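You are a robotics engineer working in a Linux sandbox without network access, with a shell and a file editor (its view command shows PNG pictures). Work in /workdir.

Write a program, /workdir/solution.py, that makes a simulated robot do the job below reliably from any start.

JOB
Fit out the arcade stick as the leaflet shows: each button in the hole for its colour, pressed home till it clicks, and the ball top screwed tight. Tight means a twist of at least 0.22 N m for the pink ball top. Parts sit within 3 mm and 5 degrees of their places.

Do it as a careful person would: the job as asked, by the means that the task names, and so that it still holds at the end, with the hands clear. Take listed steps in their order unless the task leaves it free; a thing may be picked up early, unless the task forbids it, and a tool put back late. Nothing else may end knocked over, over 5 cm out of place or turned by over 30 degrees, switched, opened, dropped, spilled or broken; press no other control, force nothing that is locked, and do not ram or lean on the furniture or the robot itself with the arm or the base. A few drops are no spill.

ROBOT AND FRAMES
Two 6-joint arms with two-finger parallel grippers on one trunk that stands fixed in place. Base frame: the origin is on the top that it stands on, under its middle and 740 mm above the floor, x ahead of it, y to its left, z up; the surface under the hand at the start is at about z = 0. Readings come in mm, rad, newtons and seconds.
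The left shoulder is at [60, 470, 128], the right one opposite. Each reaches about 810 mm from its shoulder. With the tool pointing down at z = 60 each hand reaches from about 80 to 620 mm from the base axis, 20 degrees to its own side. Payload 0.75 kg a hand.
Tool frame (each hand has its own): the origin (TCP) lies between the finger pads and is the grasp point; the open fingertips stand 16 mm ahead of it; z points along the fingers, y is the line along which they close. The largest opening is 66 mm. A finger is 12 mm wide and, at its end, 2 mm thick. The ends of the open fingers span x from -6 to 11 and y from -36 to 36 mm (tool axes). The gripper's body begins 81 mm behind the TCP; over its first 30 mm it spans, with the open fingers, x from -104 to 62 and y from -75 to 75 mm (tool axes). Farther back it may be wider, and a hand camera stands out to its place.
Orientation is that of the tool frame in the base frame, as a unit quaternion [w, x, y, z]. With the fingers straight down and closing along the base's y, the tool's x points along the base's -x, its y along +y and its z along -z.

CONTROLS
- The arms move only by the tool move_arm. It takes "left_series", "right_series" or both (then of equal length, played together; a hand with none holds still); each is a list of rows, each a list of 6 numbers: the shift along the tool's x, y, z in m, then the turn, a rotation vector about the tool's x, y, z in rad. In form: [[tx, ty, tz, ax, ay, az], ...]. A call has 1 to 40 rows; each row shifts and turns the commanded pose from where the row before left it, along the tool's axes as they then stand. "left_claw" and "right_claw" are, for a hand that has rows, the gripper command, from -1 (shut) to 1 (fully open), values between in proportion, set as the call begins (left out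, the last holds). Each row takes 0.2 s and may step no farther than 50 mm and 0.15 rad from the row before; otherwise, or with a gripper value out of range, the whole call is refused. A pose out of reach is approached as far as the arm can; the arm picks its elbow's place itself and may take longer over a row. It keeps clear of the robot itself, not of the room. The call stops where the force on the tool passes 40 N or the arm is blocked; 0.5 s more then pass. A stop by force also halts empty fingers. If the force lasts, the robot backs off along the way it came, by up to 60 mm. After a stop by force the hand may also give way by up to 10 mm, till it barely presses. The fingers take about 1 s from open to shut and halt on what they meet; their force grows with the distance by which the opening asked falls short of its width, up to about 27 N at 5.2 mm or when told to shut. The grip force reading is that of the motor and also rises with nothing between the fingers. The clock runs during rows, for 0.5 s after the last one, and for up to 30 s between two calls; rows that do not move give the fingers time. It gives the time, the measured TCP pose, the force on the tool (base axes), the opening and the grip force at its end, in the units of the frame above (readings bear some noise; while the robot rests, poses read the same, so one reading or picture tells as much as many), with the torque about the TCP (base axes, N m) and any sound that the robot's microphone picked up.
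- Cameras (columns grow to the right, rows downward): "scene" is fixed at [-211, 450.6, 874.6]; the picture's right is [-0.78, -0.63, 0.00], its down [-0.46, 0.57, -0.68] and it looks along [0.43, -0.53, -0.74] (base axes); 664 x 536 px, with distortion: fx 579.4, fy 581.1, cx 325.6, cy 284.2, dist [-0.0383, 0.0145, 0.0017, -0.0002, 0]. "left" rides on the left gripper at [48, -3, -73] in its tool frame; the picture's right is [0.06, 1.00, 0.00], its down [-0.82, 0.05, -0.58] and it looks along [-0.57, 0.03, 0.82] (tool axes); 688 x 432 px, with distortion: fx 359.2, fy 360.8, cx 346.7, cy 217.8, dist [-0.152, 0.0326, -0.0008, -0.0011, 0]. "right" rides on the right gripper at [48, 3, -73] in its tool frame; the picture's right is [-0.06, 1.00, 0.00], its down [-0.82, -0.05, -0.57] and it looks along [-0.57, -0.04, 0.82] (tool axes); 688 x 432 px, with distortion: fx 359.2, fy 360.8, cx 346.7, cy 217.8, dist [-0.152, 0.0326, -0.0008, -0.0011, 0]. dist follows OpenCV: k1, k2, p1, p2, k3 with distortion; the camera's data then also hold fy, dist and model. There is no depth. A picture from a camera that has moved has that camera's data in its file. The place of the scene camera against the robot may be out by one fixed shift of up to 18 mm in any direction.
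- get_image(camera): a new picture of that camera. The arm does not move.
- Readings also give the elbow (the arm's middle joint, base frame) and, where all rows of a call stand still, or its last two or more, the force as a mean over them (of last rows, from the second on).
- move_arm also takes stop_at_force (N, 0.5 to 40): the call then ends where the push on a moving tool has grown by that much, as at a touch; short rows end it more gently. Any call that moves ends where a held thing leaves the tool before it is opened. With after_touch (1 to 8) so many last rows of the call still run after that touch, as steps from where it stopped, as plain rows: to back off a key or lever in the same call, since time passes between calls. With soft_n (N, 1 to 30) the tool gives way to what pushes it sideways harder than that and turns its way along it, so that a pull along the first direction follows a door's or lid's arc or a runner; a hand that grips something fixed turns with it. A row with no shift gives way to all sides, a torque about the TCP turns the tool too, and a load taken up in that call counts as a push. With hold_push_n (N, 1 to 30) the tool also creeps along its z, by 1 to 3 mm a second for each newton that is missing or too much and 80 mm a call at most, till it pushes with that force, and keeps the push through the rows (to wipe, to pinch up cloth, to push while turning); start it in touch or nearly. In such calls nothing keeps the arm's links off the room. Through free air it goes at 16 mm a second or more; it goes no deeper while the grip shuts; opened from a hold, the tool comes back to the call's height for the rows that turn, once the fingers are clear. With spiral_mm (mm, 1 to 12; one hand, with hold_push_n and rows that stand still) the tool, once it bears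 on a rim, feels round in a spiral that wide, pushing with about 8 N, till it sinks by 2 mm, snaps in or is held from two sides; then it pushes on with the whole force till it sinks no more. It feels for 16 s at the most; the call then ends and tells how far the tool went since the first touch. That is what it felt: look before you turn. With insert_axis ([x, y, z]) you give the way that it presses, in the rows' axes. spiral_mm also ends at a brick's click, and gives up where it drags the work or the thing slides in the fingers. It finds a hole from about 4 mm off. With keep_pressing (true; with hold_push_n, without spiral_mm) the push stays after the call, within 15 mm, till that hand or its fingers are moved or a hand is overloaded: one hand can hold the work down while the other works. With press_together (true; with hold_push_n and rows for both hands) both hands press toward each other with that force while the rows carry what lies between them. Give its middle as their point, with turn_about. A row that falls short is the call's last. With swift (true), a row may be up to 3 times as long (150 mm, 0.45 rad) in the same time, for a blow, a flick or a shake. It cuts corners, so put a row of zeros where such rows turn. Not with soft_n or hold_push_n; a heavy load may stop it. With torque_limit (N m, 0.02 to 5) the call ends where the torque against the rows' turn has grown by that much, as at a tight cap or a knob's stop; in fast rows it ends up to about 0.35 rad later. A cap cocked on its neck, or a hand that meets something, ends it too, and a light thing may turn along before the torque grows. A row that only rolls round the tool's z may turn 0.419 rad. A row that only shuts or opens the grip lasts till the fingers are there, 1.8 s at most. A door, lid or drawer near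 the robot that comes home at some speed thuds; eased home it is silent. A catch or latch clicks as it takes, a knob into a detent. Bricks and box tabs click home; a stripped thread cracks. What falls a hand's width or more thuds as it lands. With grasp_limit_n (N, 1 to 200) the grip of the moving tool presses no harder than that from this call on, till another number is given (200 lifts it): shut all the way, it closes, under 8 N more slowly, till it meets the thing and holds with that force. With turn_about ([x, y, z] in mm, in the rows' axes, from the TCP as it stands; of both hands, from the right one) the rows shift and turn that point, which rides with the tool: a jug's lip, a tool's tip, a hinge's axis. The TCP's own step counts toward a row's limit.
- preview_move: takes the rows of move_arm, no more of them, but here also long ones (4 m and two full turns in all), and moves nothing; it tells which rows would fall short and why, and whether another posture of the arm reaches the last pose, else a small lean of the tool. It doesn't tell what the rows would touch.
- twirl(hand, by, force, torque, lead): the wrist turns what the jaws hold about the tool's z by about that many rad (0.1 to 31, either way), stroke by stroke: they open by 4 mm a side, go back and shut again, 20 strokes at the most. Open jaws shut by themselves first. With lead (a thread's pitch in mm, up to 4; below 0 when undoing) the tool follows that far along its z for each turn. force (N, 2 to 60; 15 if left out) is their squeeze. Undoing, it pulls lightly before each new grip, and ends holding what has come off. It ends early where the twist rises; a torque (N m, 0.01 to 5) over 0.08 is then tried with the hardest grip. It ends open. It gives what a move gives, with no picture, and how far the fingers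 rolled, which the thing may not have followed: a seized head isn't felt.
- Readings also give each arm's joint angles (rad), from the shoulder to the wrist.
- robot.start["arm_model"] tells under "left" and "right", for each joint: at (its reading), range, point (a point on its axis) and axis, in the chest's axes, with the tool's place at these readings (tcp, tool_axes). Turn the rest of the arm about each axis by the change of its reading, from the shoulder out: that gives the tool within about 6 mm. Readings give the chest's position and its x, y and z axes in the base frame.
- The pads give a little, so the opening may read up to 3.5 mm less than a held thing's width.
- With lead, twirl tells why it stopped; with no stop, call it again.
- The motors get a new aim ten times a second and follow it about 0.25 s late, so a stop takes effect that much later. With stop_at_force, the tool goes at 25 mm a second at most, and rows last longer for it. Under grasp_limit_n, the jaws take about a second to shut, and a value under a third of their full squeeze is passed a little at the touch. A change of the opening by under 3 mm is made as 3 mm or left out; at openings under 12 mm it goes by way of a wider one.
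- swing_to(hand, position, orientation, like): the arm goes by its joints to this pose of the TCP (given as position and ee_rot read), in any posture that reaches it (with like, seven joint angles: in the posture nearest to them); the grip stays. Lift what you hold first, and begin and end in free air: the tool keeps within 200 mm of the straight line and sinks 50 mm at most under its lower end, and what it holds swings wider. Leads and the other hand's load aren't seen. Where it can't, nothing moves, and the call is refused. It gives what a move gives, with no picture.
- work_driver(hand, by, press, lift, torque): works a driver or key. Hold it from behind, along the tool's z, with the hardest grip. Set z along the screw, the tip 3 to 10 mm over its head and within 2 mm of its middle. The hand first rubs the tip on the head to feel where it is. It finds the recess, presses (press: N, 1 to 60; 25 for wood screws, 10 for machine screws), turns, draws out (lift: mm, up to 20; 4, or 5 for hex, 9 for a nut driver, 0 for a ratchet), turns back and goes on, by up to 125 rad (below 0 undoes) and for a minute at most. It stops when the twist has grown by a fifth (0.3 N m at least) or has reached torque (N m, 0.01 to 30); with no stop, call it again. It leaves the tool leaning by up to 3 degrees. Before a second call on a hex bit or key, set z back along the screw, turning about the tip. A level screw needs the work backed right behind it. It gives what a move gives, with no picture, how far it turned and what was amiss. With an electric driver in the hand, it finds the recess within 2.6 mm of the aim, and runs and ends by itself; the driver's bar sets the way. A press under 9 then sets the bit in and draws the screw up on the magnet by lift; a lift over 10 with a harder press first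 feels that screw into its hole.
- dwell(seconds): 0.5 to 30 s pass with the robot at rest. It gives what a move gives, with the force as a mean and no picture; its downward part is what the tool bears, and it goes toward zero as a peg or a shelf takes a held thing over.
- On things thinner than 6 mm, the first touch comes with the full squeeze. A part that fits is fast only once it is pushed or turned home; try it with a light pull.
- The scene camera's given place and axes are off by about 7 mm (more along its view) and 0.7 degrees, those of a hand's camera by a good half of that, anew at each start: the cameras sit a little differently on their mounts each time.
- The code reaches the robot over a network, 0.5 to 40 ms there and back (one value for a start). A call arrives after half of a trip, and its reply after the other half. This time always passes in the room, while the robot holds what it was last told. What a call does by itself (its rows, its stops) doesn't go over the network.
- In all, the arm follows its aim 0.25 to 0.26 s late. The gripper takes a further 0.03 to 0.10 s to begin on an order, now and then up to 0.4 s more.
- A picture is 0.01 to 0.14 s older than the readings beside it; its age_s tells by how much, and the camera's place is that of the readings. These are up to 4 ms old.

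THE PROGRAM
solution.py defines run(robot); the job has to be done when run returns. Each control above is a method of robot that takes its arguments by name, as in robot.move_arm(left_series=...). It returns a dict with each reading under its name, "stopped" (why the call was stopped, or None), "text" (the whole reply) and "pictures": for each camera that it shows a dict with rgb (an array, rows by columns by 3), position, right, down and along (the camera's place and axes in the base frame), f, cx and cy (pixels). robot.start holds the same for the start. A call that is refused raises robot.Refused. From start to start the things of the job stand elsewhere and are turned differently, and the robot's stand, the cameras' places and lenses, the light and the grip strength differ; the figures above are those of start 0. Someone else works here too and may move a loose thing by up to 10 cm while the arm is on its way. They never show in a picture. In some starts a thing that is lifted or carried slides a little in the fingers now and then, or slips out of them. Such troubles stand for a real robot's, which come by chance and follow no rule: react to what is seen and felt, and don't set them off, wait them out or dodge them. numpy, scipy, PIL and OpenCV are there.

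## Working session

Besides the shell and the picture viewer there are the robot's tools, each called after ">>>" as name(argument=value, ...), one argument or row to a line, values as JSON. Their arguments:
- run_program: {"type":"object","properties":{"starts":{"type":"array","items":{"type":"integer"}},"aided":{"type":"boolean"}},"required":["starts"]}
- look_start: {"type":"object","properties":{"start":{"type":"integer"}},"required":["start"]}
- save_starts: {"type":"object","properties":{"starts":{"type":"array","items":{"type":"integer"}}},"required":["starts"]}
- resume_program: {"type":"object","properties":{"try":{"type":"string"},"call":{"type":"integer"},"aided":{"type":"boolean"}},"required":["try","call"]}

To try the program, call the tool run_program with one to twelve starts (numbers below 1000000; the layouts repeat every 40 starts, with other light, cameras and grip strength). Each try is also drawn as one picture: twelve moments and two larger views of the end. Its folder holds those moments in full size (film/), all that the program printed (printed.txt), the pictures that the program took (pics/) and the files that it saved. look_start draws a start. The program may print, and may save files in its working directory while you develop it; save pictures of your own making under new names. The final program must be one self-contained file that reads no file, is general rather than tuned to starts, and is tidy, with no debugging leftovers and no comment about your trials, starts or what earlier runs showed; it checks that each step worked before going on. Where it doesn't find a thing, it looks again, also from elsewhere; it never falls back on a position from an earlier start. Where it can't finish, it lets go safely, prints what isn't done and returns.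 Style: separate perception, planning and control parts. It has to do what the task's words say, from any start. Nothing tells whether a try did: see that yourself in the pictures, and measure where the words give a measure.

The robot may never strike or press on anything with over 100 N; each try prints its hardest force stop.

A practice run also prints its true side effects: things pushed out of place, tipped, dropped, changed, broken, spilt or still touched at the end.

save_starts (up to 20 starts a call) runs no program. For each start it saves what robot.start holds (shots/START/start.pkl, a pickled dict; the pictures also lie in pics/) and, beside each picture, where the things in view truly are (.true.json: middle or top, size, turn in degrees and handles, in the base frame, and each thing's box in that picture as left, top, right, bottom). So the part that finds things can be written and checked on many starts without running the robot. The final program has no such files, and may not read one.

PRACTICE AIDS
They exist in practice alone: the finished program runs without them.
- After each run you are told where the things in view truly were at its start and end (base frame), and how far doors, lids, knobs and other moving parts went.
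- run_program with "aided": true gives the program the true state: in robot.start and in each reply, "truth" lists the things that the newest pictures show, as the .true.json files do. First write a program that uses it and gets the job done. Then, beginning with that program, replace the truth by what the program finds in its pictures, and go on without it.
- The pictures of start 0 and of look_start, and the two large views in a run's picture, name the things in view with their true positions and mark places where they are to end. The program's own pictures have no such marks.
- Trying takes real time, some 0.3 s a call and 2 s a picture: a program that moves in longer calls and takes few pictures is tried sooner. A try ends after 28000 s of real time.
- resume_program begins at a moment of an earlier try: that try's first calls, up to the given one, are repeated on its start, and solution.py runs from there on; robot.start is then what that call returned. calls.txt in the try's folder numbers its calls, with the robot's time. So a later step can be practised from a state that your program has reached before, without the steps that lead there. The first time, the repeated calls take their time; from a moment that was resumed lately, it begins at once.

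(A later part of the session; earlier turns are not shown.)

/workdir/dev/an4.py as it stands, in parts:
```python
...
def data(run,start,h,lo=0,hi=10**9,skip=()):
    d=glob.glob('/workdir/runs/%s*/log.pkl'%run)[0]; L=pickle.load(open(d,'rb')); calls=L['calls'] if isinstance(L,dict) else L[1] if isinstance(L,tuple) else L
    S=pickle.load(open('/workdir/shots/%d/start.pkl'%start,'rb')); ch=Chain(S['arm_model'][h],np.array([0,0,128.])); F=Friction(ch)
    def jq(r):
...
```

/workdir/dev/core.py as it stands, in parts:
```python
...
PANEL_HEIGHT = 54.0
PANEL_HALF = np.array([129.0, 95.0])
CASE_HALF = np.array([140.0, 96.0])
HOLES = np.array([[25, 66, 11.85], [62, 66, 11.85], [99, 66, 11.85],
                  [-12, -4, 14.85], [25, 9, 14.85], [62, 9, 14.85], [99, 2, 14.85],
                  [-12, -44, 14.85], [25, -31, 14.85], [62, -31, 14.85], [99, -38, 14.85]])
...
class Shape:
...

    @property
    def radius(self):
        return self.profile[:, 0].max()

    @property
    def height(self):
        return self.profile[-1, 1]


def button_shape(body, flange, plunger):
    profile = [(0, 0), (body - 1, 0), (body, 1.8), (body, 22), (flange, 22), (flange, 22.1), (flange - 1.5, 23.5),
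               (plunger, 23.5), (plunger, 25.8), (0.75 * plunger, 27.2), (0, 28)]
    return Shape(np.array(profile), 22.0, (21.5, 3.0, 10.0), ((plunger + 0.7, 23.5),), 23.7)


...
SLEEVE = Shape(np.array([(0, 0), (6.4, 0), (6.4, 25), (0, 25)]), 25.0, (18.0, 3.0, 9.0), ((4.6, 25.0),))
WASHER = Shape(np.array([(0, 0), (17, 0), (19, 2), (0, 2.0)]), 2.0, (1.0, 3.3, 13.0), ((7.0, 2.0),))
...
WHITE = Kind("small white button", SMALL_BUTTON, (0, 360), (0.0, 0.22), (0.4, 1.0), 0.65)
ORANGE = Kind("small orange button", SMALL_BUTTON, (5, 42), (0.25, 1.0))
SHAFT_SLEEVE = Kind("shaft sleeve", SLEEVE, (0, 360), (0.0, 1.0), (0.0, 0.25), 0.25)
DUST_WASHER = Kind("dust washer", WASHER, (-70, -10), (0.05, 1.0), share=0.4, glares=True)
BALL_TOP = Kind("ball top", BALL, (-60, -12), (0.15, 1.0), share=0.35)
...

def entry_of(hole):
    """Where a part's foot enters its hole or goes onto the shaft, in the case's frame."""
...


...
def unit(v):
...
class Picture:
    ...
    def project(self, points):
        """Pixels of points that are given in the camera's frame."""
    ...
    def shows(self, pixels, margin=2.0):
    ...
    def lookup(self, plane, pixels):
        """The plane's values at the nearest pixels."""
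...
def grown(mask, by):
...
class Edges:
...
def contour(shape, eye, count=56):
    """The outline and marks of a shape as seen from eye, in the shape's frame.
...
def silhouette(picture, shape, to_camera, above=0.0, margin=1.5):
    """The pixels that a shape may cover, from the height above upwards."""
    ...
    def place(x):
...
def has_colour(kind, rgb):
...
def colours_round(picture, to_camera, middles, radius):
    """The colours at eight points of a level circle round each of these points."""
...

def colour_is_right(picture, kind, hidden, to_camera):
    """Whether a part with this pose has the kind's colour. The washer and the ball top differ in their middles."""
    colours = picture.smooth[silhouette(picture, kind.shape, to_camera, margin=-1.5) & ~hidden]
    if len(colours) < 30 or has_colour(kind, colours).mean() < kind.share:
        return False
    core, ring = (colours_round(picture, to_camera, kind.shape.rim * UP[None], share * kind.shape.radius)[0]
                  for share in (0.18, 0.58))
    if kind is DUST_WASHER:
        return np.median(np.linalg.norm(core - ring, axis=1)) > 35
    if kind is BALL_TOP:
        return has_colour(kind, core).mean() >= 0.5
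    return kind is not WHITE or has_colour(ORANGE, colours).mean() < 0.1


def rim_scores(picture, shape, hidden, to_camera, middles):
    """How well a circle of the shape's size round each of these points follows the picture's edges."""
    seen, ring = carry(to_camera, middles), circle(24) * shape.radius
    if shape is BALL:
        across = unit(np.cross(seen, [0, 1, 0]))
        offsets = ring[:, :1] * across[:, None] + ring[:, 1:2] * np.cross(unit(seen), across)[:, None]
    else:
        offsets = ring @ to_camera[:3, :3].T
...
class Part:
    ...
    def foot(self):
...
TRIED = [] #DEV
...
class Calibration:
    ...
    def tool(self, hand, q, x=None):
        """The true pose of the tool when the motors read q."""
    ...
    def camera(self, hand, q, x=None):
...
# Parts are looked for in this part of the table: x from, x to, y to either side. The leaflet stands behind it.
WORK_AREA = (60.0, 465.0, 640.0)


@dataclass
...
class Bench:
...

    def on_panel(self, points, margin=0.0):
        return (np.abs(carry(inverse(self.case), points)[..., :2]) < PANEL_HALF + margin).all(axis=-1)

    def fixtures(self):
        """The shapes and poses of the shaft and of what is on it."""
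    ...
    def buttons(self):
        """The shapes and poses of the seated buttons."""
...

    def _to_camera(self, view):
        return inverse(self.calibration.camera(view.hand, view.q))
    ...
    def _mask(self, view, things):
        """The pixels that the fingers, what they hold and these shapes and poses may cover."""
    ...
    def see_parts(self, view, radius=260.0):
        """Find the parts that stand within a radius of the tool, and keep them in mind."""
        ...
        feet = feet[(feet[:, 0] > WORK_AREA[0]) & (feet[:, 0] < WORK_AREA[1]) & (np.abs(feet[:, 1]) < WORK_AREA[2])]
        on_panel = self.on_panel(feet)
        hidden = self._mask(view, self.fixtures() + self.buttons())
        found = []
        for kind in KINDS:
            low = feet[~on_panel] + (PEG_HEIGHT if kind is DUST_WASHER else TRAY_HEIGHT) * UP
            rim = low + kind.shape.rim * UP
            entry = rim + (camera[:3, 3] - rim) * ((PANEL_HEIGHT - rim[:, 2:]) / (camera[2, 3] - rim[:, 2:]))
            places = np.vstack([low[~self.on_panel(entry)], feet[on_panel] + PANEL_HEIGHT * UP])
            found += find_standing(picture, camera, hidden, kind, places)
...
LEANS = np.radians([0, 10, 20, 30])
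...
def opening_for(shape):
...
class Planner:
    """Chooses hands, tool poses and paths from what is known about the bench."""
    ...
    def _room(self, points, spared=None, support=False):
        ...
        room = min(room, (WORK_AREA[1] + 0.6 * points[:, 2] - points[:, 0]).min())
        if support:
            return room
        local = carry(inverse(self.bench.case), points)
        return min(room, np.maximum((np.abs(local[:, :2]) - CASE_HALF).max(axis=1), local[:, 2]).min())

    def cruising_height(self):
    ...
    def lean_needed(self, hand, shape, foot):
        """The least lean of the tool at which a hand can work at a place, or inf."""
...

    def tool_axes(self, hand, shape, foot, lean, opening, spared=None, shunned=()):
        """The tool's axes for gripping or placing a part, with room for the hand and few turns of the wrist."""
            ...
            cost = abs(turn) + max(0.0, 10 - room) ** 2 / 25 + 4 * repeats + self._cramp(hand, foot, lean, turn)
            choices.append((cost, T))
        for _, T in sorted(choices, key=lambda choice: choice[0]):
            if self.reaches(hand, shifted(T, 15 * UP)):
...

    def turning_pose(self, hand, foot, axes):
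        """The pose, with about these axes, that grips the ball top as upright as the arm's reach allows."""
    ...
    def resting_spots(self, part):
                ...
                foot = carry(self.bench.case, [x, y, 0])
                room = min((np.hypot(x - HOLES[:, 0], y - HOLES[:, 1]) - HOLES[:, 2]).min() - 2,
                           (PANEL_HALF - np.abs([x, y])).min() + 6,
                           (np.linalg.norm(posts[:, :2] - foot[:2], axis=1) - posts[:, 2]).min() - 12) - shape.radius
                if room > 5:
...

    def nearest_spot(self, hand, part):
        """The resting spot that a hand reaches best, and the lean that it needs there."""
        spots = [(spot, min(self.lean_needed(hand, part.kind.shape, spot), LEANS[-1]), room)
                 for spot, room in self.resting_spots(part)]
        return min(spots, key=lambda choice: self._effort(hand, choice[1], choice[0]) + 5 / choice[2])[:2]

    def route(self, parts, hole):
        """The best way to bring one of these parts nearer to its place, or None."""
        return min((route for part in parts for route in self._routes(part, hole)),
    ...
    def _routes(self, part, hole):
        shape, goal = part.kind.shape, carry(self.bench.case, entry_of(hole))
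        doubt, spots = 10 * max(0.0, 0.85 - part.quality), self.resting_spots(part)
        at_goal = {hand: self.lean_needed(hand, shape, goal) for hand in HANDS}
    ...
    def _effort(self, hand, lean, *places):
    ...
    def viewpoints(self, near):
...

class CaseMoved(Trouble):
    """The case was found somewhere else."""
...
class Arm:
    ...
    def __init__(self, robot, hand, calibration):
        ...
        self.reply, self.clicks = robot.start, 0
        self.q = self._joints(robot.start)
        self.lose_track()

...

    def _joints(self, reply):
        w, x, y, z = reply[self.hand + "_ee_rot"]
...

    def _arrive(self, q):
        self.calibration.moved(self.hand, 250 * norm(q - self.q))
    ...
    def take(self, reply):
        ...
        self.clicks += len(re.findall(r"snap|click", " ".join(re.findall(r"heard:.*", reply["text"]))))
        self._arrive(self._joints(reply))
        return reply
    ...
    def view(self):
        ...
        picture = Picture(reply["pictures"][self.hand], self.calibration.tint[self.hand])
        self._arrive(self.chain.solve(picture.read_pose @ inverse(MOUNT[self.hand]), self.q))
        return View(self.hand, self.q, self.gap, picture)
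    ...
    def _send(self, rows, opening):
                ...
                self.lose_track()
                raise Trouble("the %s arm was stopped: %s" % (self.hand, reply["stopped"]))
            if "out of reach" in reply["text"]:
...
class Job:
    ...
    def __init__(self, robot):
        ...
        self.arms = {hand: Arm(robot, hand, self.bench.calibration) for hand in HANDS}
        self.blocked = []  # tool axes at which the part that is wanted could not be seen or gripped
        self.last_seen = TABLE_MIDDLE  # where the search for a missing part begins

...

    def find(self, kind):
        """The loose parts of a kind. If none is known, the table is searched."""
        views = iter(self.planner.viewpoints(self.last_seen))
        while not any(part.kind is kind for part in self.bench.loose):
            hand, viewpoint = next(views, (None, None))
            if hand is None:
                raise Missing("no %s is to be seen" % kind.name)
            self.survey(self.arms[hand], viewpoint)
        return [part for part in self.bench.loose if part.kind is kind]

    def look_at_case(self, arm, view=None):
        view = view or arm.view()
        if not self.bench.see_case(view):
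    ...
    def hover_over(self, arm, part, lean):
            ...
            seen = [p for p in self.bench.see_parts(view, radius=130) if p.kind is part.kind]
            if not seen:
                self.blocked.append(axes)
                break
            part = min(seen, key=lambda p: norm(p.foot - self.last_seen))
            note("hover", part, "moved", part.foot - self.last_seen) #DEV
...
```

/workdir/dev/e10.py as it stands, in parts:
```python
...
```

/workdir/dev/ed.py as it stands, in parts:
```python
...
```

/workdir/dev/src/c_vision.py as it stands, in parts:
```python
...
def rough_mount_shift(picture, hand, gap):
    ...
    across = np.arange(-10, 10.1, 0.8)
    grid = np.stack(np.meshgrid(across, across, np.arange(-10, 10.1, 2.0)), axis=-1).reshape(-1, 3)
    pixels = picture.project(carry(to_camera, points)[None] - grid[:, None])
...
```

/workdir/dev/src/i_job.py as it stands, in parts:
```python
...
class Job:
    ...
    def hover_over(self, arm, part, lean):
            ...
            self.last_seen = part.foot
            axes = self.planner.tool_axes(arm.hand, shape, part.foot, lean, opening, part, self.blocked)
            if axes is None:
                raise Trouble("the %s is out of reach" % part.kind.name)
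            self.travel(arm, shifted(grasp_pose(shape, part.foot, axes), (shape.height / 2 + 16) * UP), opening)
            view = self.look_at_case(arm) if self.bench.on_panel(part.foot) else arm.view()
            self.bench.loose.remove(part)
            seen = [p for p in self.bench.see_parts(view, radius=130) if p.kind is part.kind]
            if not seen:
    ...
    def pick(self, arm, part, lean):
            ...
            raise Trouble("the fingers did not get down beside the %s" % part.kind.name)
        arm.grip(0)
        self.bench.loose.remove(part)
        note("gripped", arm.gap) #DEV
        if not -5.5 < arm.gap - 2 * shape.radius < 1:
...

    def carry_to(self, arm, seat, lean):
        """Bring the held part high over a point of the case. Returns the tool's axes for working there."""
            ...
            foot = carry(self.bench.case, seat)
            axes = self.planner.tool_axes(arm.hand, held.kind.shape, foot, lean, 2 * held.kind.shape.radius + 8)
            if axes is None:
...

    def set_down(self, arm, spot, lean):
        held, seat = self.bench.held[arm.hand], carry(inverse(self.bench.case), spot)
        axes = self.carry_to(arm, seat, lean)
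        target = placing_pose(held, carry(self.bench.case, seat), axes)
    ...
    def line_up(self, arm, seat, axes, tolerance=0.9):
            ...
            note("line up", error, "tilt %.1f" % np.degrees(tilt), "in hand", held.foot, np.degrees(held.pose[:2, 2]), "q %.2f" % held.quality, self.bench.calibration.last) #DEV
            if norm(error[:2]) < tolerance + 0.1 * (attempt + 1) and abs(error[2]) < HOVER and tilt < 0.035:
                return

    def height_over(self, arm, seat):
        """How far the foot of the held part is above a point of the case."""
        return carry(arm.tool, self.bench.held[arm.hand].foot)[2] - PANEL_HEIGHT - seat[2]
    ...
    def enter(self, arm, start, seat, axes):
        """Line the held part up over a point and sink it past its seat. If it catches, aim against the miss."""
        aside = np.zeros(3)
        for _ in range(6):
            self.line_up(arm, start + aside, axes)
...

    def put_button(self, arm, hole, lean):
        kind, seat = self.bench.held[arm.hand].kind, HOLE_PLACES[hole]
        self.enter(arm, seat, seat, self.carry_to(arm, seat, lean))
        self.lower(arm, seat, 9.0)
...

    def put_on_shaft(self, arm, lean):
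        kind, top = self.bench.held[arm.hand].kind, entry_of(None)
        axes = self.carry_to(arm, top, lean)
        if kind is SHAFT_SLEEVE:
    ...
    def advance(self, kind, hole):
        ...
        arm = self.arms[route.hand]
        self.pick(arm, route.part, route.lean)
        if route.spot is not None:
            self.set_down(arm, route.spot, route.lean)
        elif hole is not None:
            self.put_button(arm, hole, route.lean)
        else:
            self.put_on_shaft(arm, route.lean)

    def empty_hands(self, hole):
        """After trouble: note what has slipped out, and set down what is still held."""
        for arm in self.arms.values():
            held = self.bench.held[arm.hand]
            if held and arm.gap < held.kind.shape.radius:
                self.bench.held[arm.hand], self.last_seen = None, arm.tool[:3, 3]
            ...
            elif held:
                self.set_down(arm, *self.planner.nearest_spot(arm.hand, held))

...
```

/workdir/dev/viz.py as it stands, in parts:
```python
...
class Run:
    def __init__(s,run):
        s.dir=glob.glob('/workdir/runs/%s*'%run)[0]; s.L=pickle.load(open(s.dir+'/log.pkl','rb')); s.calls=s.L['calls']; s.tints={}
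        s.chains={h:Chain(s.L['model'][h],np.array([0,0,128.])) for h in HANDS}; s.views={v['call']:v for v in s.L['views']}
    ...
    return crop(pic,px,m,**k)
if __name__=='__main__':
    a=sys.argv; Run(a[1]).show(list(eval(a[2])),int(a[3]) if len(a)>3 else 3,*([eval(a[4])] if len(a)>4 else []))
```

```bash
cd /workdir/dev; python3 - <<'E'
from ed import *
# 1. the camera's given place on the tool is measured
between(H,"    def _joints(self, reply):","    def _arrive(","""    @property
    def _read_pose(self):
        w, x, y, z = self.reply[self.hand + "_ee_rot"]
        return pose(Rotation.from_quat([x, y, z, w]).as_matrix(), self.reply[self.hand + "_position"])

    def _joints(self):
        return self.chain.solve(self._read_pose, np.array(self.reply[self.hand + "_joint angles"])[self.chain.used])

    def _given_mount(self, picture):
        \"\"\"Where the pictures' data put the camera on the tool. With it they tell the tool's pose with less noise.\"\"\"
        self.mount_errors.append(six(inverse(self._read_pose @ MOUNT[self.hand]) @ picture.read_pose))
        return MOUNT[self.hand] @ small_pose(np.median(self.mount_errors[-15:], axis=0))

""")
sub(H,"""        self.q = self._joints(robot.start)
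""","""        self.q, self.mount_errors = self._joints(), []
        self._given_mount(Picture(robot.start["pictures"][hand]))
""")
sub(H,"self._arrive(self._joints(reply))","self._arrive(self._joints())")
sub(H,"picture.read_pose @ inverse(MOUNT[self.hand]), self.q))","picture.read_pose @ inverse(self._given_mount(picture)), self.q))")
sub(H,'''class CaseMoved(Trouble):''','''class Stopped(Trouble):
    """An arm met something."""


class CaseMoved(Trouble):''')
sub(H,'raise Trouble("the %s arm was stopped: %s"','raise Stopped("the %s arm was stopped: %s"')
# 2.
sub(C,"np.arange(-10, 10.1, 2.0)","np.arange(-16, 16.1, 2.0)")
# 3. no parts inside the case or the arms' bases
between(F,"    def on_panel(self, points","    def fixtures(","""    def on_panel(self, points):
        return (np.abs(carry(inverse(self.case), points)[..., :2]) < PANEL_HALF).all(axis=-1)

    def beside_case(self, points):
        \"\"\"How far points lie outside the case's outline.\"\"\"
        return (np.abs(carry(inverse(self.case), points)[..., :2]) - CASE_HALF).max(axis=-1)

""")
sub(F,"WORK_AREA = (60.0, 465.0, 640.0)\n","WORK_AREA = (60.0, 465.0, 640.0)\nARM_BASE_RADIUS = 100.0\n")
sub(F,"""        on_panel = self.on_panel(feet)
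""","""        for chain in self.calibration.chains.values():
            feet = feet[np.linalg.norm((feet - chain.shoulder)[:, :2], axis=1) > ARM_BASE_RADIUS]
        on_panel, beside = self.on_panel(feet), self.beside_case(feet)
""")
sub(F,"low = feet[~on_panel] +","low = feet[beside > kind.shape.radius - 3] +")
sub(G,"""        if support:
            return room
        local = carry(inverse(self.bench.case), points)
        return min(room, np.maximum((np.abs(local[:, :2]) - CASE_HALF).max(axis=1), local[:, 2]).min())
""","""        if support:
            return room
        return min(room, np.maximum(self.bench.beside_case(points), points[:, 2] - PANEL_HEIGHT).min())
""")
# 4.
sub(G,"def tool_axes(self, hand, shape, foot, lean, opening, spared=None, shunned=()):","def tool_axes(self, hand, shape, foot, lean, opening, spared=None, shunned=(), least_room=-np.inf):")
sub(G,"            choices.append((cost, T))\n","            if room > least_room:\n                choices.append((cost, T))\n")
sub(G,"    def turning_pose(","""    def picking_axes(self, hand, part, least_lean, shunned):
        \"\"\"The tool's axes for picking a part up. The tool leans further where there is no room for it otherwise.\"\"\"
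        shape = part.kind.shape
        for lean in LEANS[LEANS >= least_lean]:
            axes = self.tool_axes(hand, shape, part.foot, lean, opening_for(shape), part, shunned, -1.0)
            if axes is not None:
                return axes
        return None

    def placing_axes(self, hand, held, foot):
        \"\"\"The tool's axes for putting a held part upright at a place, with the lean that it was gripped with.\"\"\"
        shape, lean = held.kind.shape, LEANS[np.abs(np.sin(LEANS) + held.pose[0, 2]).argmin()]
        return self.tool_axes(hand, shape, foot, lean, 2 * shape.radius + 8)

    def turning_pose(""")
between(G,"    def nearest_spot(","    def route(","""    def nearest_spot(self, hand, part):
        \"\"\"The resting spot that a hand reaches best.\"\"\"
        def effort(spot, room):
            return self._effort(hand, min(self.lean_needed(hand, part.kind.shape, spot), LEANS[-1]), spot) + 5 / room

        return min(self.resting_spots(part), key=lambda choice: effort(*choice))[0]

""")
sub(G,"doubt, spots = 10 * max(0.0, 0.85 - part.quality)","doubt, spots = 25 * max(0.0, 0.88 - part.quality)")
# 5.
sub(I,"""            axes = self.planner.tool_axes(arm.hand, shape, part.foot, lean, opening, part, self.blocked)
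            if axes is None:
                raise Trouble("the %s is out of reach" % part.kind.name)
""","""            axes = self.planner.picking_axes(arm.hand, part, lean, self.blocked)
            if axes is None:
                self.bench.forget(part.foot)
                raise Trouble("there is no way to grip the %s" % part.kind.name)
""")
sub(F,"    def _to_camera(self, view):","""    def forget(self, place):
        \"\"\"Forget the loose part that was thought to stand at a place.\"\"\"
        self.loose = [part for part in self.loose if norm((part.foot - place)[:2]) > 12]

    def _to_camera(self, view):""")
sub(I,"            self.bench.loose.remove(part)\n            seen =","            self.bench.forget(part.foot)\n            seen =")
sub(I,"        arm.grip(0)\n        self.bench.loose.remove(part)\n","        arm.grip(0)\n        self.bench.forget(part.foot)\n")
sub(I,"""        self.pick(arm, route.part, route.lean)
        if route.spot is not None:
            self.set_down(arm, route.spot, route.lean)
        elif hole is not None:
            self.put_button(arm, hole, route.lean)
        else:
            self.put_on_shaft(arm, route.lean)
""","""        try:
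            self.pick(arm, route.part, route.lean)
        except Stopped:
            self.bench.forget(self.last_seen)
            self.look_for_case(arm)
            raise
        if route.spot is not None:
            self.set_down(arm, route.spot)
        elif hole is not None:
            self.put_button(arm, hole)
        else:
            self.put_on_shaft(arm)
""")
# 7.
sub(I,"def carry_to(self, arm, seat, lean):","def carry_to(self, arm, seat):")
sub(I,"self.planner.tool_axes(arm.hand, held.kind.shape, foot, lean, 2 * held.kind.shape.radius + 8)","self.planner.placing_axes(arm.hand, held, foot)")
sub(I,"def set_down(self, arm, spot, lean):","def set_down(self, arm, spot):")
sub(I,"axes = self.carry_to(arm, seat, lean)","axes = self.carry_to(arm, seat)")
sub(I,"def put_button(self, arm, hole, lean):","def put_button(self, arm, hole):")
sub(I,"self.carry_to(arm, seat, lean))","self.carry_to(arm, seat))")
sub(I,"def put_on_shaft(self, arm, lean):","def put_on_shaft(self, arm):")
sub(I,"self.carry_to(arm, top, lean)","self.carry_to(arm, top)")
sub(I,"self.set_down(arm, *self.planner.nearest_spot(arm.hand, held))","self.set_down(arm, self.planner.nearest_spot(arm.hand, held))")
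# 6.
sub(I,"""and tilt < 0.035:
                return
""","""and tilt < 0.035:
                return
        if norm(error[:2]) > tolerance + 1.5 or tilt > 0.07:
            raise Trouble("the %s does not line up" % held.kind.name)
""")
sub(I,"""        aside = np.zeros(3)
        for _ in range(6):""","""        aside = np.zeros(3)
        for _ in range(4):""")
E
python3 lint.py; python3 build.py e10.py; grep -n "last_seen" src/i_job.py
```

```text
1939 lines; long: []
unused ['run']
unknown set()
20:        self.last_seen = TABLE_MIDDLE  # where the search for a missing part begins
85:        views = iter(self.planner.viewpoints(self.last_seen))
114:            self.last_seen = part.foot
126:            part = min(seen, key=lambda p: norm(p.foot - self.last_seen))
127:            note("hover", part, "moved", part.foot - self.last_seen) #DEV
128:            if norm((part.foot - self.last_seen)[:2]) < 8:
189:        self.last_seen = np.array([*carry(arm.tool, held.foot)[:2], PANEL_HEIGHT])
190:        self.bench.loose.append(Part(held.kind, pose(None, self.last_seen), 1.0))
304:        self.last_seen = arm.tool[:3, 3]
400:            self.bench.forget(self.last_seen)
415:                self.bench.held[arm.hand], self.last_seen = None, arm.tool[:3, 3]
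```

```bash
cd /workdir; sed -n 138,213p runs/029_start141/printed.txt | sed -E 's/(yellow|blue|red|green) button \[[^]]*\] q[0-9.]+,? ?//g' | grep -v "\] \[\]$" | cut -c1-200
```

```text
[259 418s]    << heard: snap | stops so far: 2, the hardest at 40 N
[259 418s] over button [-1.28  2.02  3.74]
[260 419s] press 12 [-1.47  1.93  3.54] [ 0.1  0.5 33.9] 1
[263 425s] survey right [300. -70. 210.] [shaft sleeve [337.  162.4   1.1] q0.98, ]
[267 432s] survey right [ 300. -260.  210.] [small white button [ 357.4 -347.5    4.8] q0.72]
[267 432s] ROUTE small white button 2 right 0.0 None
Trouble: the small white button is not where it was
[277 451s] survey right [ 300. -260.  210.] [small white button [ 358.6 -349.5    4.1] q0.79]
[277 451s] ROUTE small white button 2 right 0.0 None
Trouble: the small white button is not where it was
[287 469s] survey right [ 300. -260.  210.] [small white button [ 354.5 -349.     4.5] q0.75]
[287 469s] ROUTE small white button 2 right 0.0 None
Trouble: the small white button is not where it was
[297 490s] survey right [ 300. -260.  210.] [small white button [ 360.1 -348.     3.8] q0.93, ]
[297 490s] ROUTE small white button 2 right 0.0 None
Trouble: the small white button is not where it was
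[319 535s] survey right [300. -70. 210.] [shaft sleeve [336.9 161.6   1.5] q0.98, ]
[321 538s] survey right [170. -70. 210.] [small white button [ 423.3 -241.4    3.9] q0.74]
[321 538s] ROUTE small white button 2 right 0.0 None
Trouble: the small white button is not where it was
[333 564s] survey right [300. -70. 210.] [shaft sleeve [336.9 162.2   1. ] q0.97, ]
[341 582s] survey right [170. -70. 210.] [small white button [ 422.5 -241.     4.2] q0.77]
[341 582s] ROUTE small white button 2 right 0.0 None
Trouble: the small white button is not where it was
[353 611s] survey right [300. -70. 210.] [shaft sleeve [336.9 162.3   1. ] q0.97, ]
[361 628s] survey right [170. -70. 210.] [small white button [ 422.4 -240.9    4.4] q0.75, shaft sleeve [ 189.6 -101.    53.5] q0.75]
[361 628s] ROUTE small white button 2 right 0.0 None
Trouble: the small white button is not where it was
[373 660s] survey right [300. -70. 210.] [shaft sleeve [337.1 162.6   1. ] q0.97, ]
[385 686s] survey left [300.  70. 210.] [dust washer [333.5 236.2  18.2] q1.00, small white button [234.6 232.3   9.5] q0.75]
[385 686s] ROUTE small white button 2 left 0.0 [350.21  -0.08  54.  ]
[387 694s] hover small white button [234.3 233.8   7.8] q0.83 moved [-0.24  1.53 -1.63]
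[388 696s] down [-1.21  0.12 -0.7 ]
[389 698s] gripped 26.0
```

```bash
cd /workdir; python3 - <<'E'
import sys; sys.path.insert(0,'/workdir/dev')
from viz import *
R=Run('029_start141')
ims=[];L=[]
for n,kind,f in ((267,WHITE,[357.4,-347.5,4.8]),(297,WHITE,[360.1,-348,3.8]),(321,WHITE,[423.3,-241.4,3.9]),(361,SHAFT_SLEEVE,[189.6,-101,53.5]),(385,WHITE,[234.6,232.3,9.5]),(387,WHITE,[234.3,233.8,7.8])):
    b,v=R.at(n); T=inverse(b.calibration.camera(v.hand,v.q))@pose(None,f)
    ims.append(overlay(v.picture,kind.shape,T,size=400,pad=25)); L.append(str(n))
sheet(ims,3,'/workdir/dev/a.png',L)
E
```

```text
(no output)
```

View /workdir/dev/a.png

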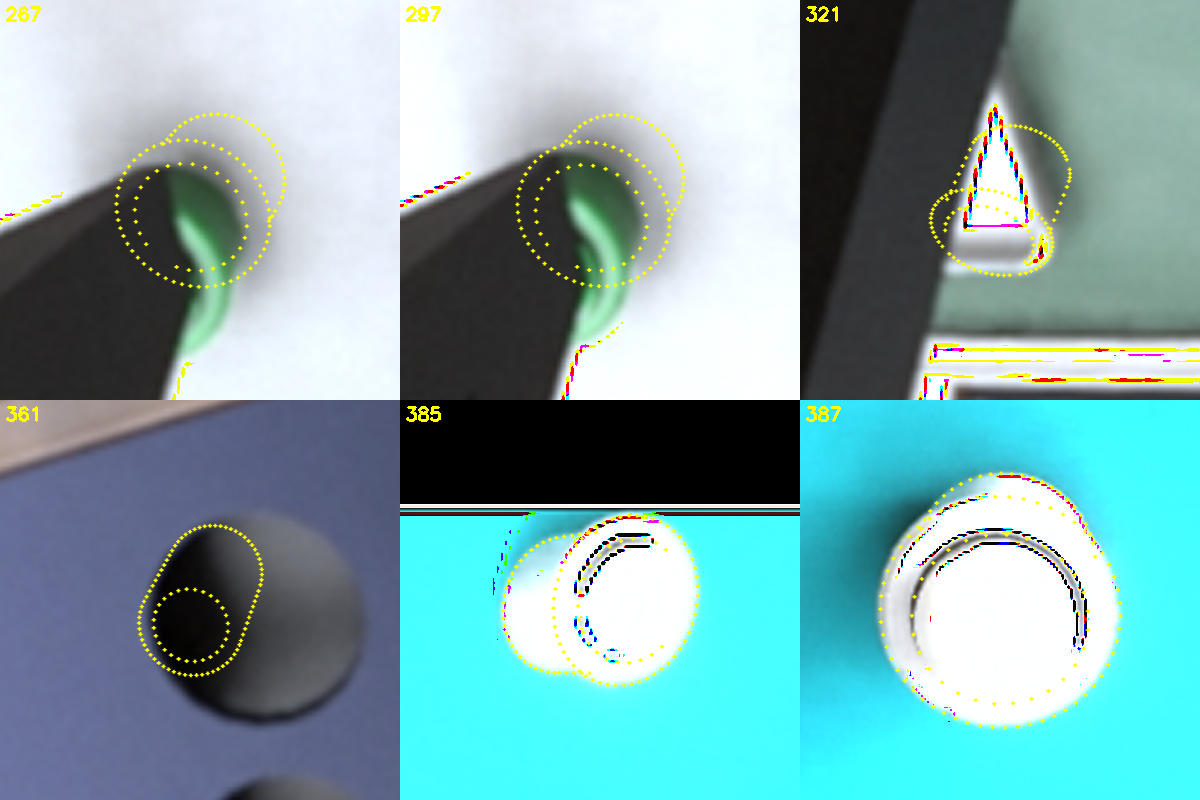

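```bash
cd /workdir; cat > dev/ph.py <<'E'
"""real and false sightings in stored runs"""
import sys,json,os,re; sys.path.insert(0,'/workdir/dev')
from viz import *
import core
from multiprocessing import Pool
def one(run):
    cv2.setNumThreads(1)
    R=Run(run); s=int(run.split('start')[1]); real=[]
    for cam in ('scene','left','right'):
        f='/workdir/shots/%d/pics/000_%s.true.json'%(s if os.path.exists('/workdir/shots/%d'%s) else s%40,cam)
        t=json.load(open(f)); t=t['things'] if isinstance(t,dict) and 'things' in t else t
        for x in t: real.append((x['name'].replace(' arcade','').replace('pink ',''),np.array(x['centre'])))
    txt=open(R.dir+'/printed.txt').read(); ns=[]
    for m in re.finditer(r'\[(\d+) \d+s\] hover ([a-z ]+) \[([^\]]*)\]',txt): real.append((m[2],np.array(m[3].split(),float))); ns.append((int(m[1]),130))
    ns+=[(int(m[1]),260) for m in re.finditer(r'\[(\d+) \d+s\] survey',txt)]
    out=[]
    for n,rad in sorted(ns):
        if n not in R.views: continue
        b,v=R.at(n); hidden=b._mask(v,b.fixtures()+b.buttons()); tc=b._to_camera(v)
        for p in b.see_parts(v,rad):
            pts=contour(p.kind.shape,inverse(tc@p.pose)[:3,3])[0]; px=v.picture.project(carry(tc@p.pose,pts))
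            shown=(v.picture.shows(px,4)&~v.picture.lookup(hidden,px)).mean()
            d=min([norm((c-p.foot)[:2]) for k,c in real if k==p.kind.name]+[999])
            out.append((run,n,rad,p.kind.name,p.foot.copy(),p.quality,shown,d))
    return out
if __name__=='__main__':
    runs=[d.split('/')[-1] for a in sys.argv[1:] for d in sorted(glob.glob('/workdir/runs/%s*'%a))]
    with Pool(2) as P: res=sum(P.map(one,runs,1),[])
    pickle.dump(res,open('/workdir/dev/ph.pkl','wb'))
E
head -c 400 shots/141/pics/000_scene.true.json; time OMP_NUM_THREADS=1 python3 dev/ph.py 029 028
```

```text
{"time_s": 0.0, "things": [{"name": "arcade stick case", "centre": [293.0, -67.0, 44.0], "size": [280.0, 192.0, 88.0], "yaw": -166.0, "tilt": 0, "foot_top_z": [0.0, 89.0], "box": [178, 226, 373, 368]}, {"name": "shaft sleeve", "centre": [333.0, 166.0, 17.0], "size": [13.0, 13.0, 25.0], "yaw": -88.0, "tilt": 0, "foot_top_z": [4.0, 29.0], "box": [166, 377, 177, 393]}, {"name": "dust washer", "centre
real	4m29.407s
user	8m29.737s
sys	0m11.154s
```

```bash
cd /workdir; cat > dev/ph2.py <<'E'
import pickle,numpy as np,collections
np.set_printoptions(precision=2,suppress=True,linewidth=190)
res=pickle.load(open('/workdir/dev/ph.pkl','rb'))
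real=[r for r in res if r[7]<20]; fake=[r for r in res if r[7]>=20]
print(len(real),len(fake))
for r in fake: print(r[0][-5:],r[1],r[2],r[3],r[4].round(0),'q%.2f shown %.2f d %.0f'%r[5:8])
for k in sorted({r[3] for r in real}):
    a=np.array([r[5:7] for r in real if r[3]==k]); print(k,len(a),'q',np.percentile(a[:,0],[1,5,25,50]),'shown',np.percentile(a[:,1],[1,5,25,50]))
E
python3 dev/ph2.py
```

```text
1424 16
rt141 267 260 small white button [ 357. -347.    5.] q0.72 shown 0.67 d 238
rt141 277 260 small white button [ 359. -350.    4.] q0.79 shown 0.63 d 240
rt141 287 260 small white button [ 355. -349.    5.] q0.75 shown 0.69 d 239
rt141 297 260 small white button [ 360. -348.    4.] q0.93 shown 0.61 d 238
rt141 321 260 small white button [ 423. -241.    4.] q0.74 shown 0.57 d 152
rt141 341 260 small white button [ 423. -241.    4.] q0.77 shown 0.57 d 151
rt141 361 260 small white button [ 422. -241.    4.] q0.75 shown 0.57 d 151
rt141 361 260 shaft sleeve [ 190. -101.   53.] q0.75 shown 1.00 d 303
rt141 1072 260 green button [356. -36.  53.] q0.91 shown 1.00 d 116
rt141 1074 260 green button [354. -37.  52.] q0.89 shown 1.00 d 116
rt141 1079 260 green button [357. -33.  54.] q0.96 shown 1.00 d 119
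rt141 1081 260 green button [355. -37.  53.] q0.89 shown 1.00 d 115
rt142 305 130 shaft sleeve [295. 322.   3.] q0.81 shown 1.00 d 168
rt143 10 260 shaft sleeve [ 200. -378.    3.] q0.79 shown 1.00 d 573
rt143 352 130 shaft sleeve [323. 269.   1.] q0.88 shown 0.64 d 82
art34 10 260 shaft sleeve [ 196. -279.    4.] q0.84 shown 1.00 d 190
ball top 121 q [0.83 0.94 1.   1.  ] shown [0.48 0.53 0.92 1.  ]
blue button 222 q [0.87 0.88 0.92 0.94] shown [0.5  0.57 0.87 1.  ]
dust washer 116 q [0.92 0.94 0.98 1.  ] shown [0.42 0.51 0.82 1.  ]
green button 281 q [0.76 0.83 0.88 0.91] shown [0.5  0.57 1.   1.  ]
red button 206 q [0.81 0.88 0.92 0.94] shown [0.48 0.62 1.   1.  ]
shaft sleeve 97 q [0.76 0.8  0.93 0.98] shown [0.53 0.77 1.   1.  ]
small orange button 68 q [0.87 0.89 0.93 0.95] shown [0.45 0.62 1.   1.  ]
small white button 127 q [0.75 0.78 0.86 0.88] shown [0.52 0.64 1.   1.  ]
yellow button 186 q [0.8  0.86 0.89 0.93] shown [0.45 0.6  1.   1.  ]
```

```bash
cd /workdir; python3 - <<'E'
import sys; sys.path.insert(0,'/workdir/dev')
from viz import *
res=pickle.load(open('/workdir/dev/ph.pkl','rb'))
for k in ('small white button','shaft sleeve'):
    print(k,[(r[0][-3:],r[1],round(r[6],2),round(r[7])) for r in res if r[3]==k and r[2]==130 and r[6]<0.9 and r[7]<0.5])
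ims=[];L=[]
for r in res:
    if r[7]>20 and r[3]=='shaft sleeve' and '141' not in r[0] or r[3]=='shaft sleeve' and r[5]<0.8 and r[7]<20:
        R=Run(r[0]); b,v=R.at(r[1]); T=inverse(b.calibration.camera(v.hand,v.q))@pose(None,r[4])
        hidden=b._mask(v,b.fixtures()+b.buttons()); col=v.picture.smooth[silhouette(v.picture,SLEEVE,T,margin=-1.5)&~hidden]
        ring=v.picture.smooth[silhouette(v.picture,SLEEVE,T,margin=4)&~silhouette(v.picture,SLEEVE,T,margin=1.5)&~hidden]
        print(r[0],r[1],r[7]>20,'share %.2f'%has_colour(SHAFT_SLEEVE,col).mean(),np.median(col,0),np.percentile(ring.max(1),[10,25,50]))
        v.picture.rgb=v.picture.rgb.astype(np.uint8)
        ims.append(overlay(v.picture,SLEEVE,T,size=280,pad=25)); L.append(r[0][-3:]+' %d %s'%(r[1],'F' if r[7]>20 else 'R'))
sheet(ims,5,'/workdir/dev/a.png',L)
E
```

```text
small white button []
shaft sleeve []
029_start142 18 False share 0.45 [23.12 68.55 73.3 ] [106.12 153.57 179.07]
029_start142 305 True share 0.60 [ 7.5  53.07 56.55] [ 90.08  98.71 107.9 ]
029_start143 10 True share 0.24 [81.96 65.61 66.54] [105.51 118.37 137.26]
029_start143 352 True share 0.35 [13.14 85.65 92.14] [ 66.02  97.63 160.93]
029_start150 18 False share 0.61 [21.54 52.03 55.55] [158.78 184.17 196.4 ]
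028_start29 18 False share 0.48 [21.   61.8  66.64] [118.   159.15 186.85]
028_start30 18 False share 0.71 [13.34 45.86 49.28] [146.96 162.67 188.23]
028_start33 18 False share 0.68 [16.68 47.97 51.24] [158.27 183.98 208.07]
028_start34 10 True share 0.29 [78.28 73.56 56.94] [ 89.27 113.49 138.89]
```

View /workdir/dev/a.png

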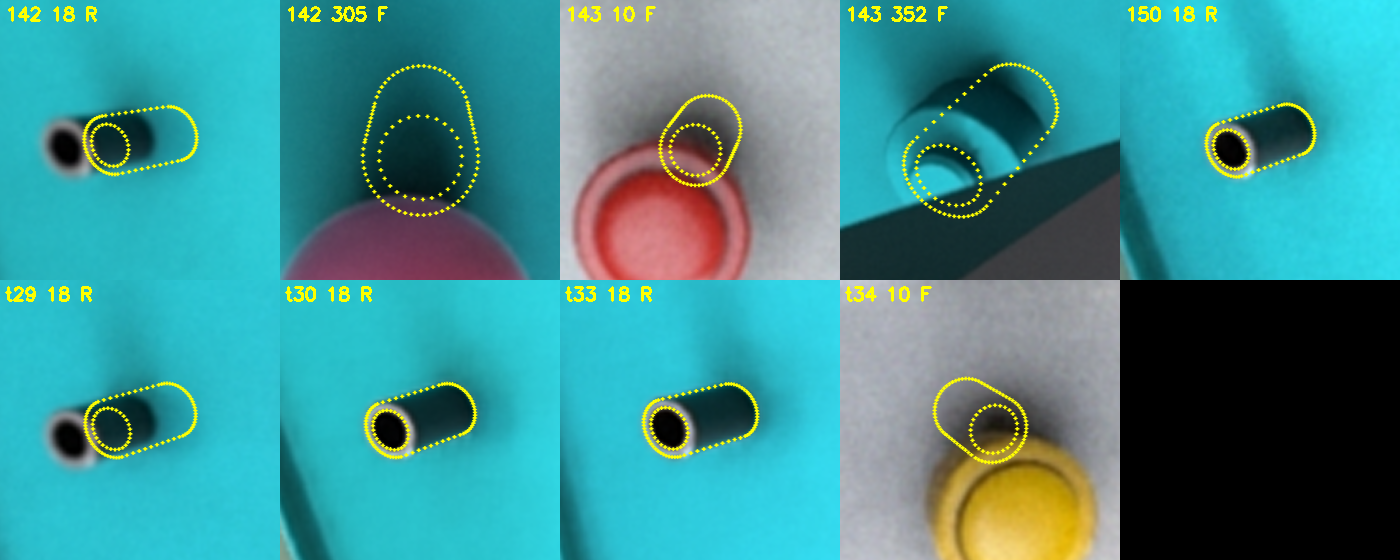

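```bash
cd /workdir/dev; python3 - <<'E'
from ed import *
between(D,"def colour_is_right(","def rim_scores(",'''def colour_is_right(picture, kind, hidden, to_camera):
    """Whether a part with this pose has the kind's colour.

    The washer and the ball top differ in their middles. White is common, so a white part has to be well in sight.
    """
    covered = silhouette(picture, kind.shape, to_camera, margin=-1.5)
    colours = picture.smooth[covered & ~hidden]
    if len(colours) < 30 or has_colour(kind, colours).mean() < kind.share:
        return False
    core, ring = (colours_round(picture, to_camera, kind.shape.rim * UP[None], share * kind.shape.radius)[0]
                  for share in (0.18, 0.58))
    if kind is DUST_WASHER:
        return np.median(np.linalg.norm(core - ring, axis=1)) > 35
    if kind is BALL_TOP:
        return has_colour(kind, core).mean() >= 0.5
    if kind is WHITE:
        return has_colour(ORANGE, colours).mean() < 0.1 and len(colours) > 0.8 * covered.sum()
    return True


''')
sub(F,"""        on_panel, beside = self.on_panel(feet), self.beside_case(feet)
""","""        on_panel, beside = feet[self.on_panel(feet)] + PANEL_HEIGHT * UP, self.beside_case(feet)
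        on_panel = on_panel[beside_holes(carry(inverse(self.case), on_panel)) > 0]
""")
sub(F,"feet[on_panel] + PANEL_HEIGHT * UP])","on_panel])")
sub(B,"def entry_of(hole):",'''def beside_holes(points):
    """How far points in the case's frame lie from the rim of the nearest hole."""
    return (np.linalg.norm(points[..., None, :2] - HOLES[:, :2], axis=-1) - HOLES[:, 2]).min(axis=-1)


def entry_of(hole):''')
sub(G,"""                room = min((np.hypot(x - HOLES[:, 0], y - HOLES[:, 1]) - HOLES[:, 2]).min() - 2,
                           (PANEL_HALF - np.abs([x, y])).min() + 6,
""","""                room = min(beside_holes(np.array([x, y])) - 2, (PANEL_HALF - np.abs([x, y])).min() + 6,
""")
sub(I,"        self.last_seen = TABLE_MIDDLE ","        self.missed = []  # places at which it seemed to stand, but did not show from close by\n        self.last_seen = TABLE_MIDDLE ")
between(I,"    def find(self, kind):","    def look_at_case(",'''    def find(self, kind):
        """The loose parts of a kind. Unless one is known at a place where it was not missed, the table is searched."""
        views = self.planner.viewpoints(self.last_seen)
        while not self.bench.parts_of(kind, self.missed) and views:
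            hand, viewpoint = views.pop(0)
            self.survey(self.arms[hand], viewpoint)
        parts = self.bench.parts_of(kind, self.missed) or self.bench.parts_of(kind)
        if not parts:
            raise Missing("no %s is to be seen" % kind.name)
        return parts

''')
sub(F,"    def forget(self, place):",'''    def parts_of(self, kind, apart_from=()):
        """The loose parts of a kind that do not stand at one of these places."""
        return [part for part in self.loose
                if part.kind is kind and all(norm((part.foot - place)[:2]) > 15 for place in apart_from)]

    def forget(self, place):''')
sub(I,"""                self.bench.forget(part.foot)
                raise Trouble("there is no way""","""                self.missed.append(part.foot)
                raise Trouble("there is no way""")
sub(I,"""            if not seen:
                self.blocked.append(axes)
""","""            if not seen:
                self.blocked.append(axes)
                self.missed.append(part.foot)
""")
sub(I,"        self.blocked = []\n        self.bench.held","        self.blocked, self.missed = [], []\n        self.bench.held")
E
python3 lint.py; python3 build.py e10.py; cd ..; time OMP_NUM_THREADS=1 python3 dev/ph.py 029_start141 029_start140 029_start146 028_start33; python3 dev/ph2.py; python3 - <<'E'
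import sys,time; sys.path.insert(0,'/workdir/dev')
from viz import *
R=Run('029_start141'); b,v=R.at(267); P=Planner(b); t=time.process_time(); print(len(P.viewpoints(TABLE_MIDDLE)),time.process_time()-t)
E
```

```text
1958 lines; long: []
unused ['run']
unknown set()
431 4
rt141 1072 260 green button [356. -36.  53.] q0.91 shown 1.00 d 116
rt141 1074 260 green button [354. -37.  52.] q0.89 shown 1.00 d 116
rt141 1079 260 green button [357. -33.  54.] q0.96 shown 1.00 d 119
rt141 1081 260 green button [355. -37.  53.] q0.89 shown 1.00 d 115
ball top 22 q [0.98 1.   1.   1.  ] shown [0.5  0.52 0.85 1.  ]
blue button 93 q [0.87 0.88 0.93 0.95] shown [0.54 0.58 0.82 1.  ]
dust washer 27 q [0.88 0.92 0.99 1.  ] shown [0.49 0.53 0.76 1.  ]
green button 99 q [0.82 0.86 0.89 0.92] shown [0.57 0.68 1.   1.  ]
red button 69 q [0.8  0.86 0.92 0.95] shown [0.5  0.58 1.   1.  ]
shaft sleeve 22 q [0.79 0.82 0.95 0.98] shown [0.88 0.92 1.   1.  ]
small orange button 12 q [0.88 0.88 0.92 0.93] shown [0.61 0.7  1.   1.  ]
small white button 24 q [0.74 0.75 0.85 0.87] shown [0.93 1.   1.   1.  ]
yellow button 63 q [0.81 0.86 0.9  0.93] shown [0.6 0.6 1.  1. ]
22 0.12501976299999995
real	1m15.921s
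user	2m0.137s
sys	0m1.939s
```

```bash
cd /workdir; cat > dev/ph3.py <<'E'
"""true parts that are in plain sight in the first surveys but not found"""
import sys,json,os,re; sys.path.insert(0,'/workdir/dev')
from viz import *
import core
from multiprocessing import Pool
def one(run):
    cv2.setNumThreads(1)
    R=Run(run); s=int(run.split('start')[1]); real={}
    for cam in ('scene','left','right'):
        f='/workdir/shots/%d/pics/000_%s.true.json'%(s if os.path.exists('/workdir/shots/%d'%s) else s%40,cam)
        for x in json.load(open(f))['things']:
            k=x['name'].replace(' arcade','').replace('pink ','')
            if k in K: real[tuple(x['centre'])]=(K[k],np.array([*x['centre'][:2],x['foot_top_z'][0]]))
    txt=open(R.dir+'/printed.txt').read(); out=[]
    for n in [int(m[1]) for m in re.finditer(r'\[(\d+) \d+s\] survey',txt)][:4]:
        b,v=R.at(n); hidden=b._mask(v,b.fixtures()+b.buttons()); tc=b._to_camera(v); TRIED.clear(); found=b.see_parts(v)
        for k,f in real.values():
            T=tc@pose(None,f); px=v.picture.project(carry(T,contour(k.shape,inverse(T)[:3,3])[0]))
            if unit(T[:3,3])[2]<0.65 or (v.picture.shows(px,14)&~v.picture.lookup(grown(hidden,10),px)).mean()<0.95 or norm((f-b.calibration.tool(v.hand,v.q)[:3,3])[:2])>240: continue
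            hit=[p.quality for p in found if p.kind is k and norm((p.foot-f)[:2])<22]
            out.append((run,n,k.name,f,max(hit+[0]),[(round(t[2],2),round(t[3],2),bool(t[4])) for t in TRIED if t[0]==k.name and norm((t[1]-f)[:2])<22]))
    return out
if __name__=='__main__':
    runs=[d.split('/')[-1] for a in sys.argv[1:] for d in sorted(glob.glob('/workdir/runs/%s*'%a))]
    with Pool(2) as P: res=sum(P.map(one,runs,1),[])
    for k in K:
        a=np.array([r[4] for r in res if r[2]==k]); print(k,len(a),'missed',(a==0).sum(),np.percentile(a[a>0],[0,5,25,50]))
    for r in res:
        if r[4]==0: print(*r)
E
time OMP_NUM_THREADS=1 python3 dev/ph3.py 026 028 029
```

```text
red button 92 missed 0 [0.84 0.9  0.94 0.95]
yellow button 65 missed 0 [0.79 0.81 0.9  0.93]
green button 114 missed 0 [0.78 0.85 0.88 0.91]
blue button 50 missed 0 [0.89 0.9  0.94 0.96]
small white button 30 missed 0 [0.74 0.76 0.79 0.82]
small orange button 13 missed 0 [0.93 0.93 0.94 0.96]
shaft sleeve 28 missed 0 [0.75 0.76 0.82 0.9 ]
dust washer 33 missed 2 [1. 1. 1. 1.]
ball top 55 missed 0 [0.99 1.   1.   1.  ]
028_start32 23 dust washer [355. 140.  16.] 0 [(np.float64(0.47), 0.36, False)]
028_start37 18 dust washer [316. 241.  16.] 0 [(np.float64(0.71), 1.0, False)]
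real	1m6.942s
user	2m7.357s
sys	0m2.490s
```

```bash
cd /workdir; python3 - <<'E'
import sys; sys.path.insert(0,'/workdir/dev')
from viz import *
R=Run('028_start37'); ims=[];L=[]
for n in (18,20):
    b,v=R.at(n); TRIED.clear(); b.see_parts(v); hidden=b._mask(v,b.fixtures()+b.buttons())
    for t in TRIED:
        if t[0]=='dust washer' and t[3]>0.7:
            T=b._to_camera(v)@pose(None,t[1]); col=v.picture.smooth[silhouette(v.picture,WASHER,T,margin=-1.5)&~hidden]
            core_,ring=(colours_round(v.picture,T,WASHER.rim*UP[None],s*19)[0] for s in (0.18,0.58))
            print(n,t,'share',has_colour(DUST_WASHER,col).mean(),np.median(col,0),np.median(core_,0),np.median(ring,0))
            v.picture.rgb=v.picture.rgb.astype(np.uint8); ims.append(overlay(v.picture,WASHER,T,size=300,pad=25)); L.append(str(n))
sheet(ims,3,'/workdir/dev/a.png',L)
E
grep -n "dust washer" runs/028_start37/printed.txt | cut -c1-250 | head
```

```text
18 ('dust washer', array([319.1 , 242.93,  16.58]), np.float64(0.7111786761895303), 1.0, False) share 0.3159340659340659 [220.71 206.7  236.82] [ 85.5  209.99 223.99] [221.05 207.56 236.58]
20 ('dust washer', array([317.72, 244.21,  16.28]), np.float64(0.8704098512313592), 1.0, np.True_) share 0.6791767554479419 [231.6  222.78 249.02] [ 91.85 193.75 208.4 ] [232.43 222.97 248.74]
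10:[20 48s] survey left [190.  352.5 210. ] [dust washer [317.7 244.2  16.3] q1.00, ball top [301.8 317.3   3.6] q1.00, small orange button [236.2 150.2   5.4] q0.95, small white button [220.  223.2   5.6] q0.90, small white button [204.1 295.6   5.3
152:[274 502s] ROUTE dust washer None left 0.0 None
153:[276 509s] hover dust washer [316.2 246.   18.1] q1.00 moved [-1.56 -0.01  1.71]
161:[296 543s] fitted dust washer q 0.83 colour 0.88 (array([ 1.06, -0.04, -0.95]), np.float64(0.0))
210:   truth dust washer [187.0, -51.0, 55.0] in case [-89.44  -7.62   1.  ] [54.0, 56.0] tilt 0 yaw -113.0
```

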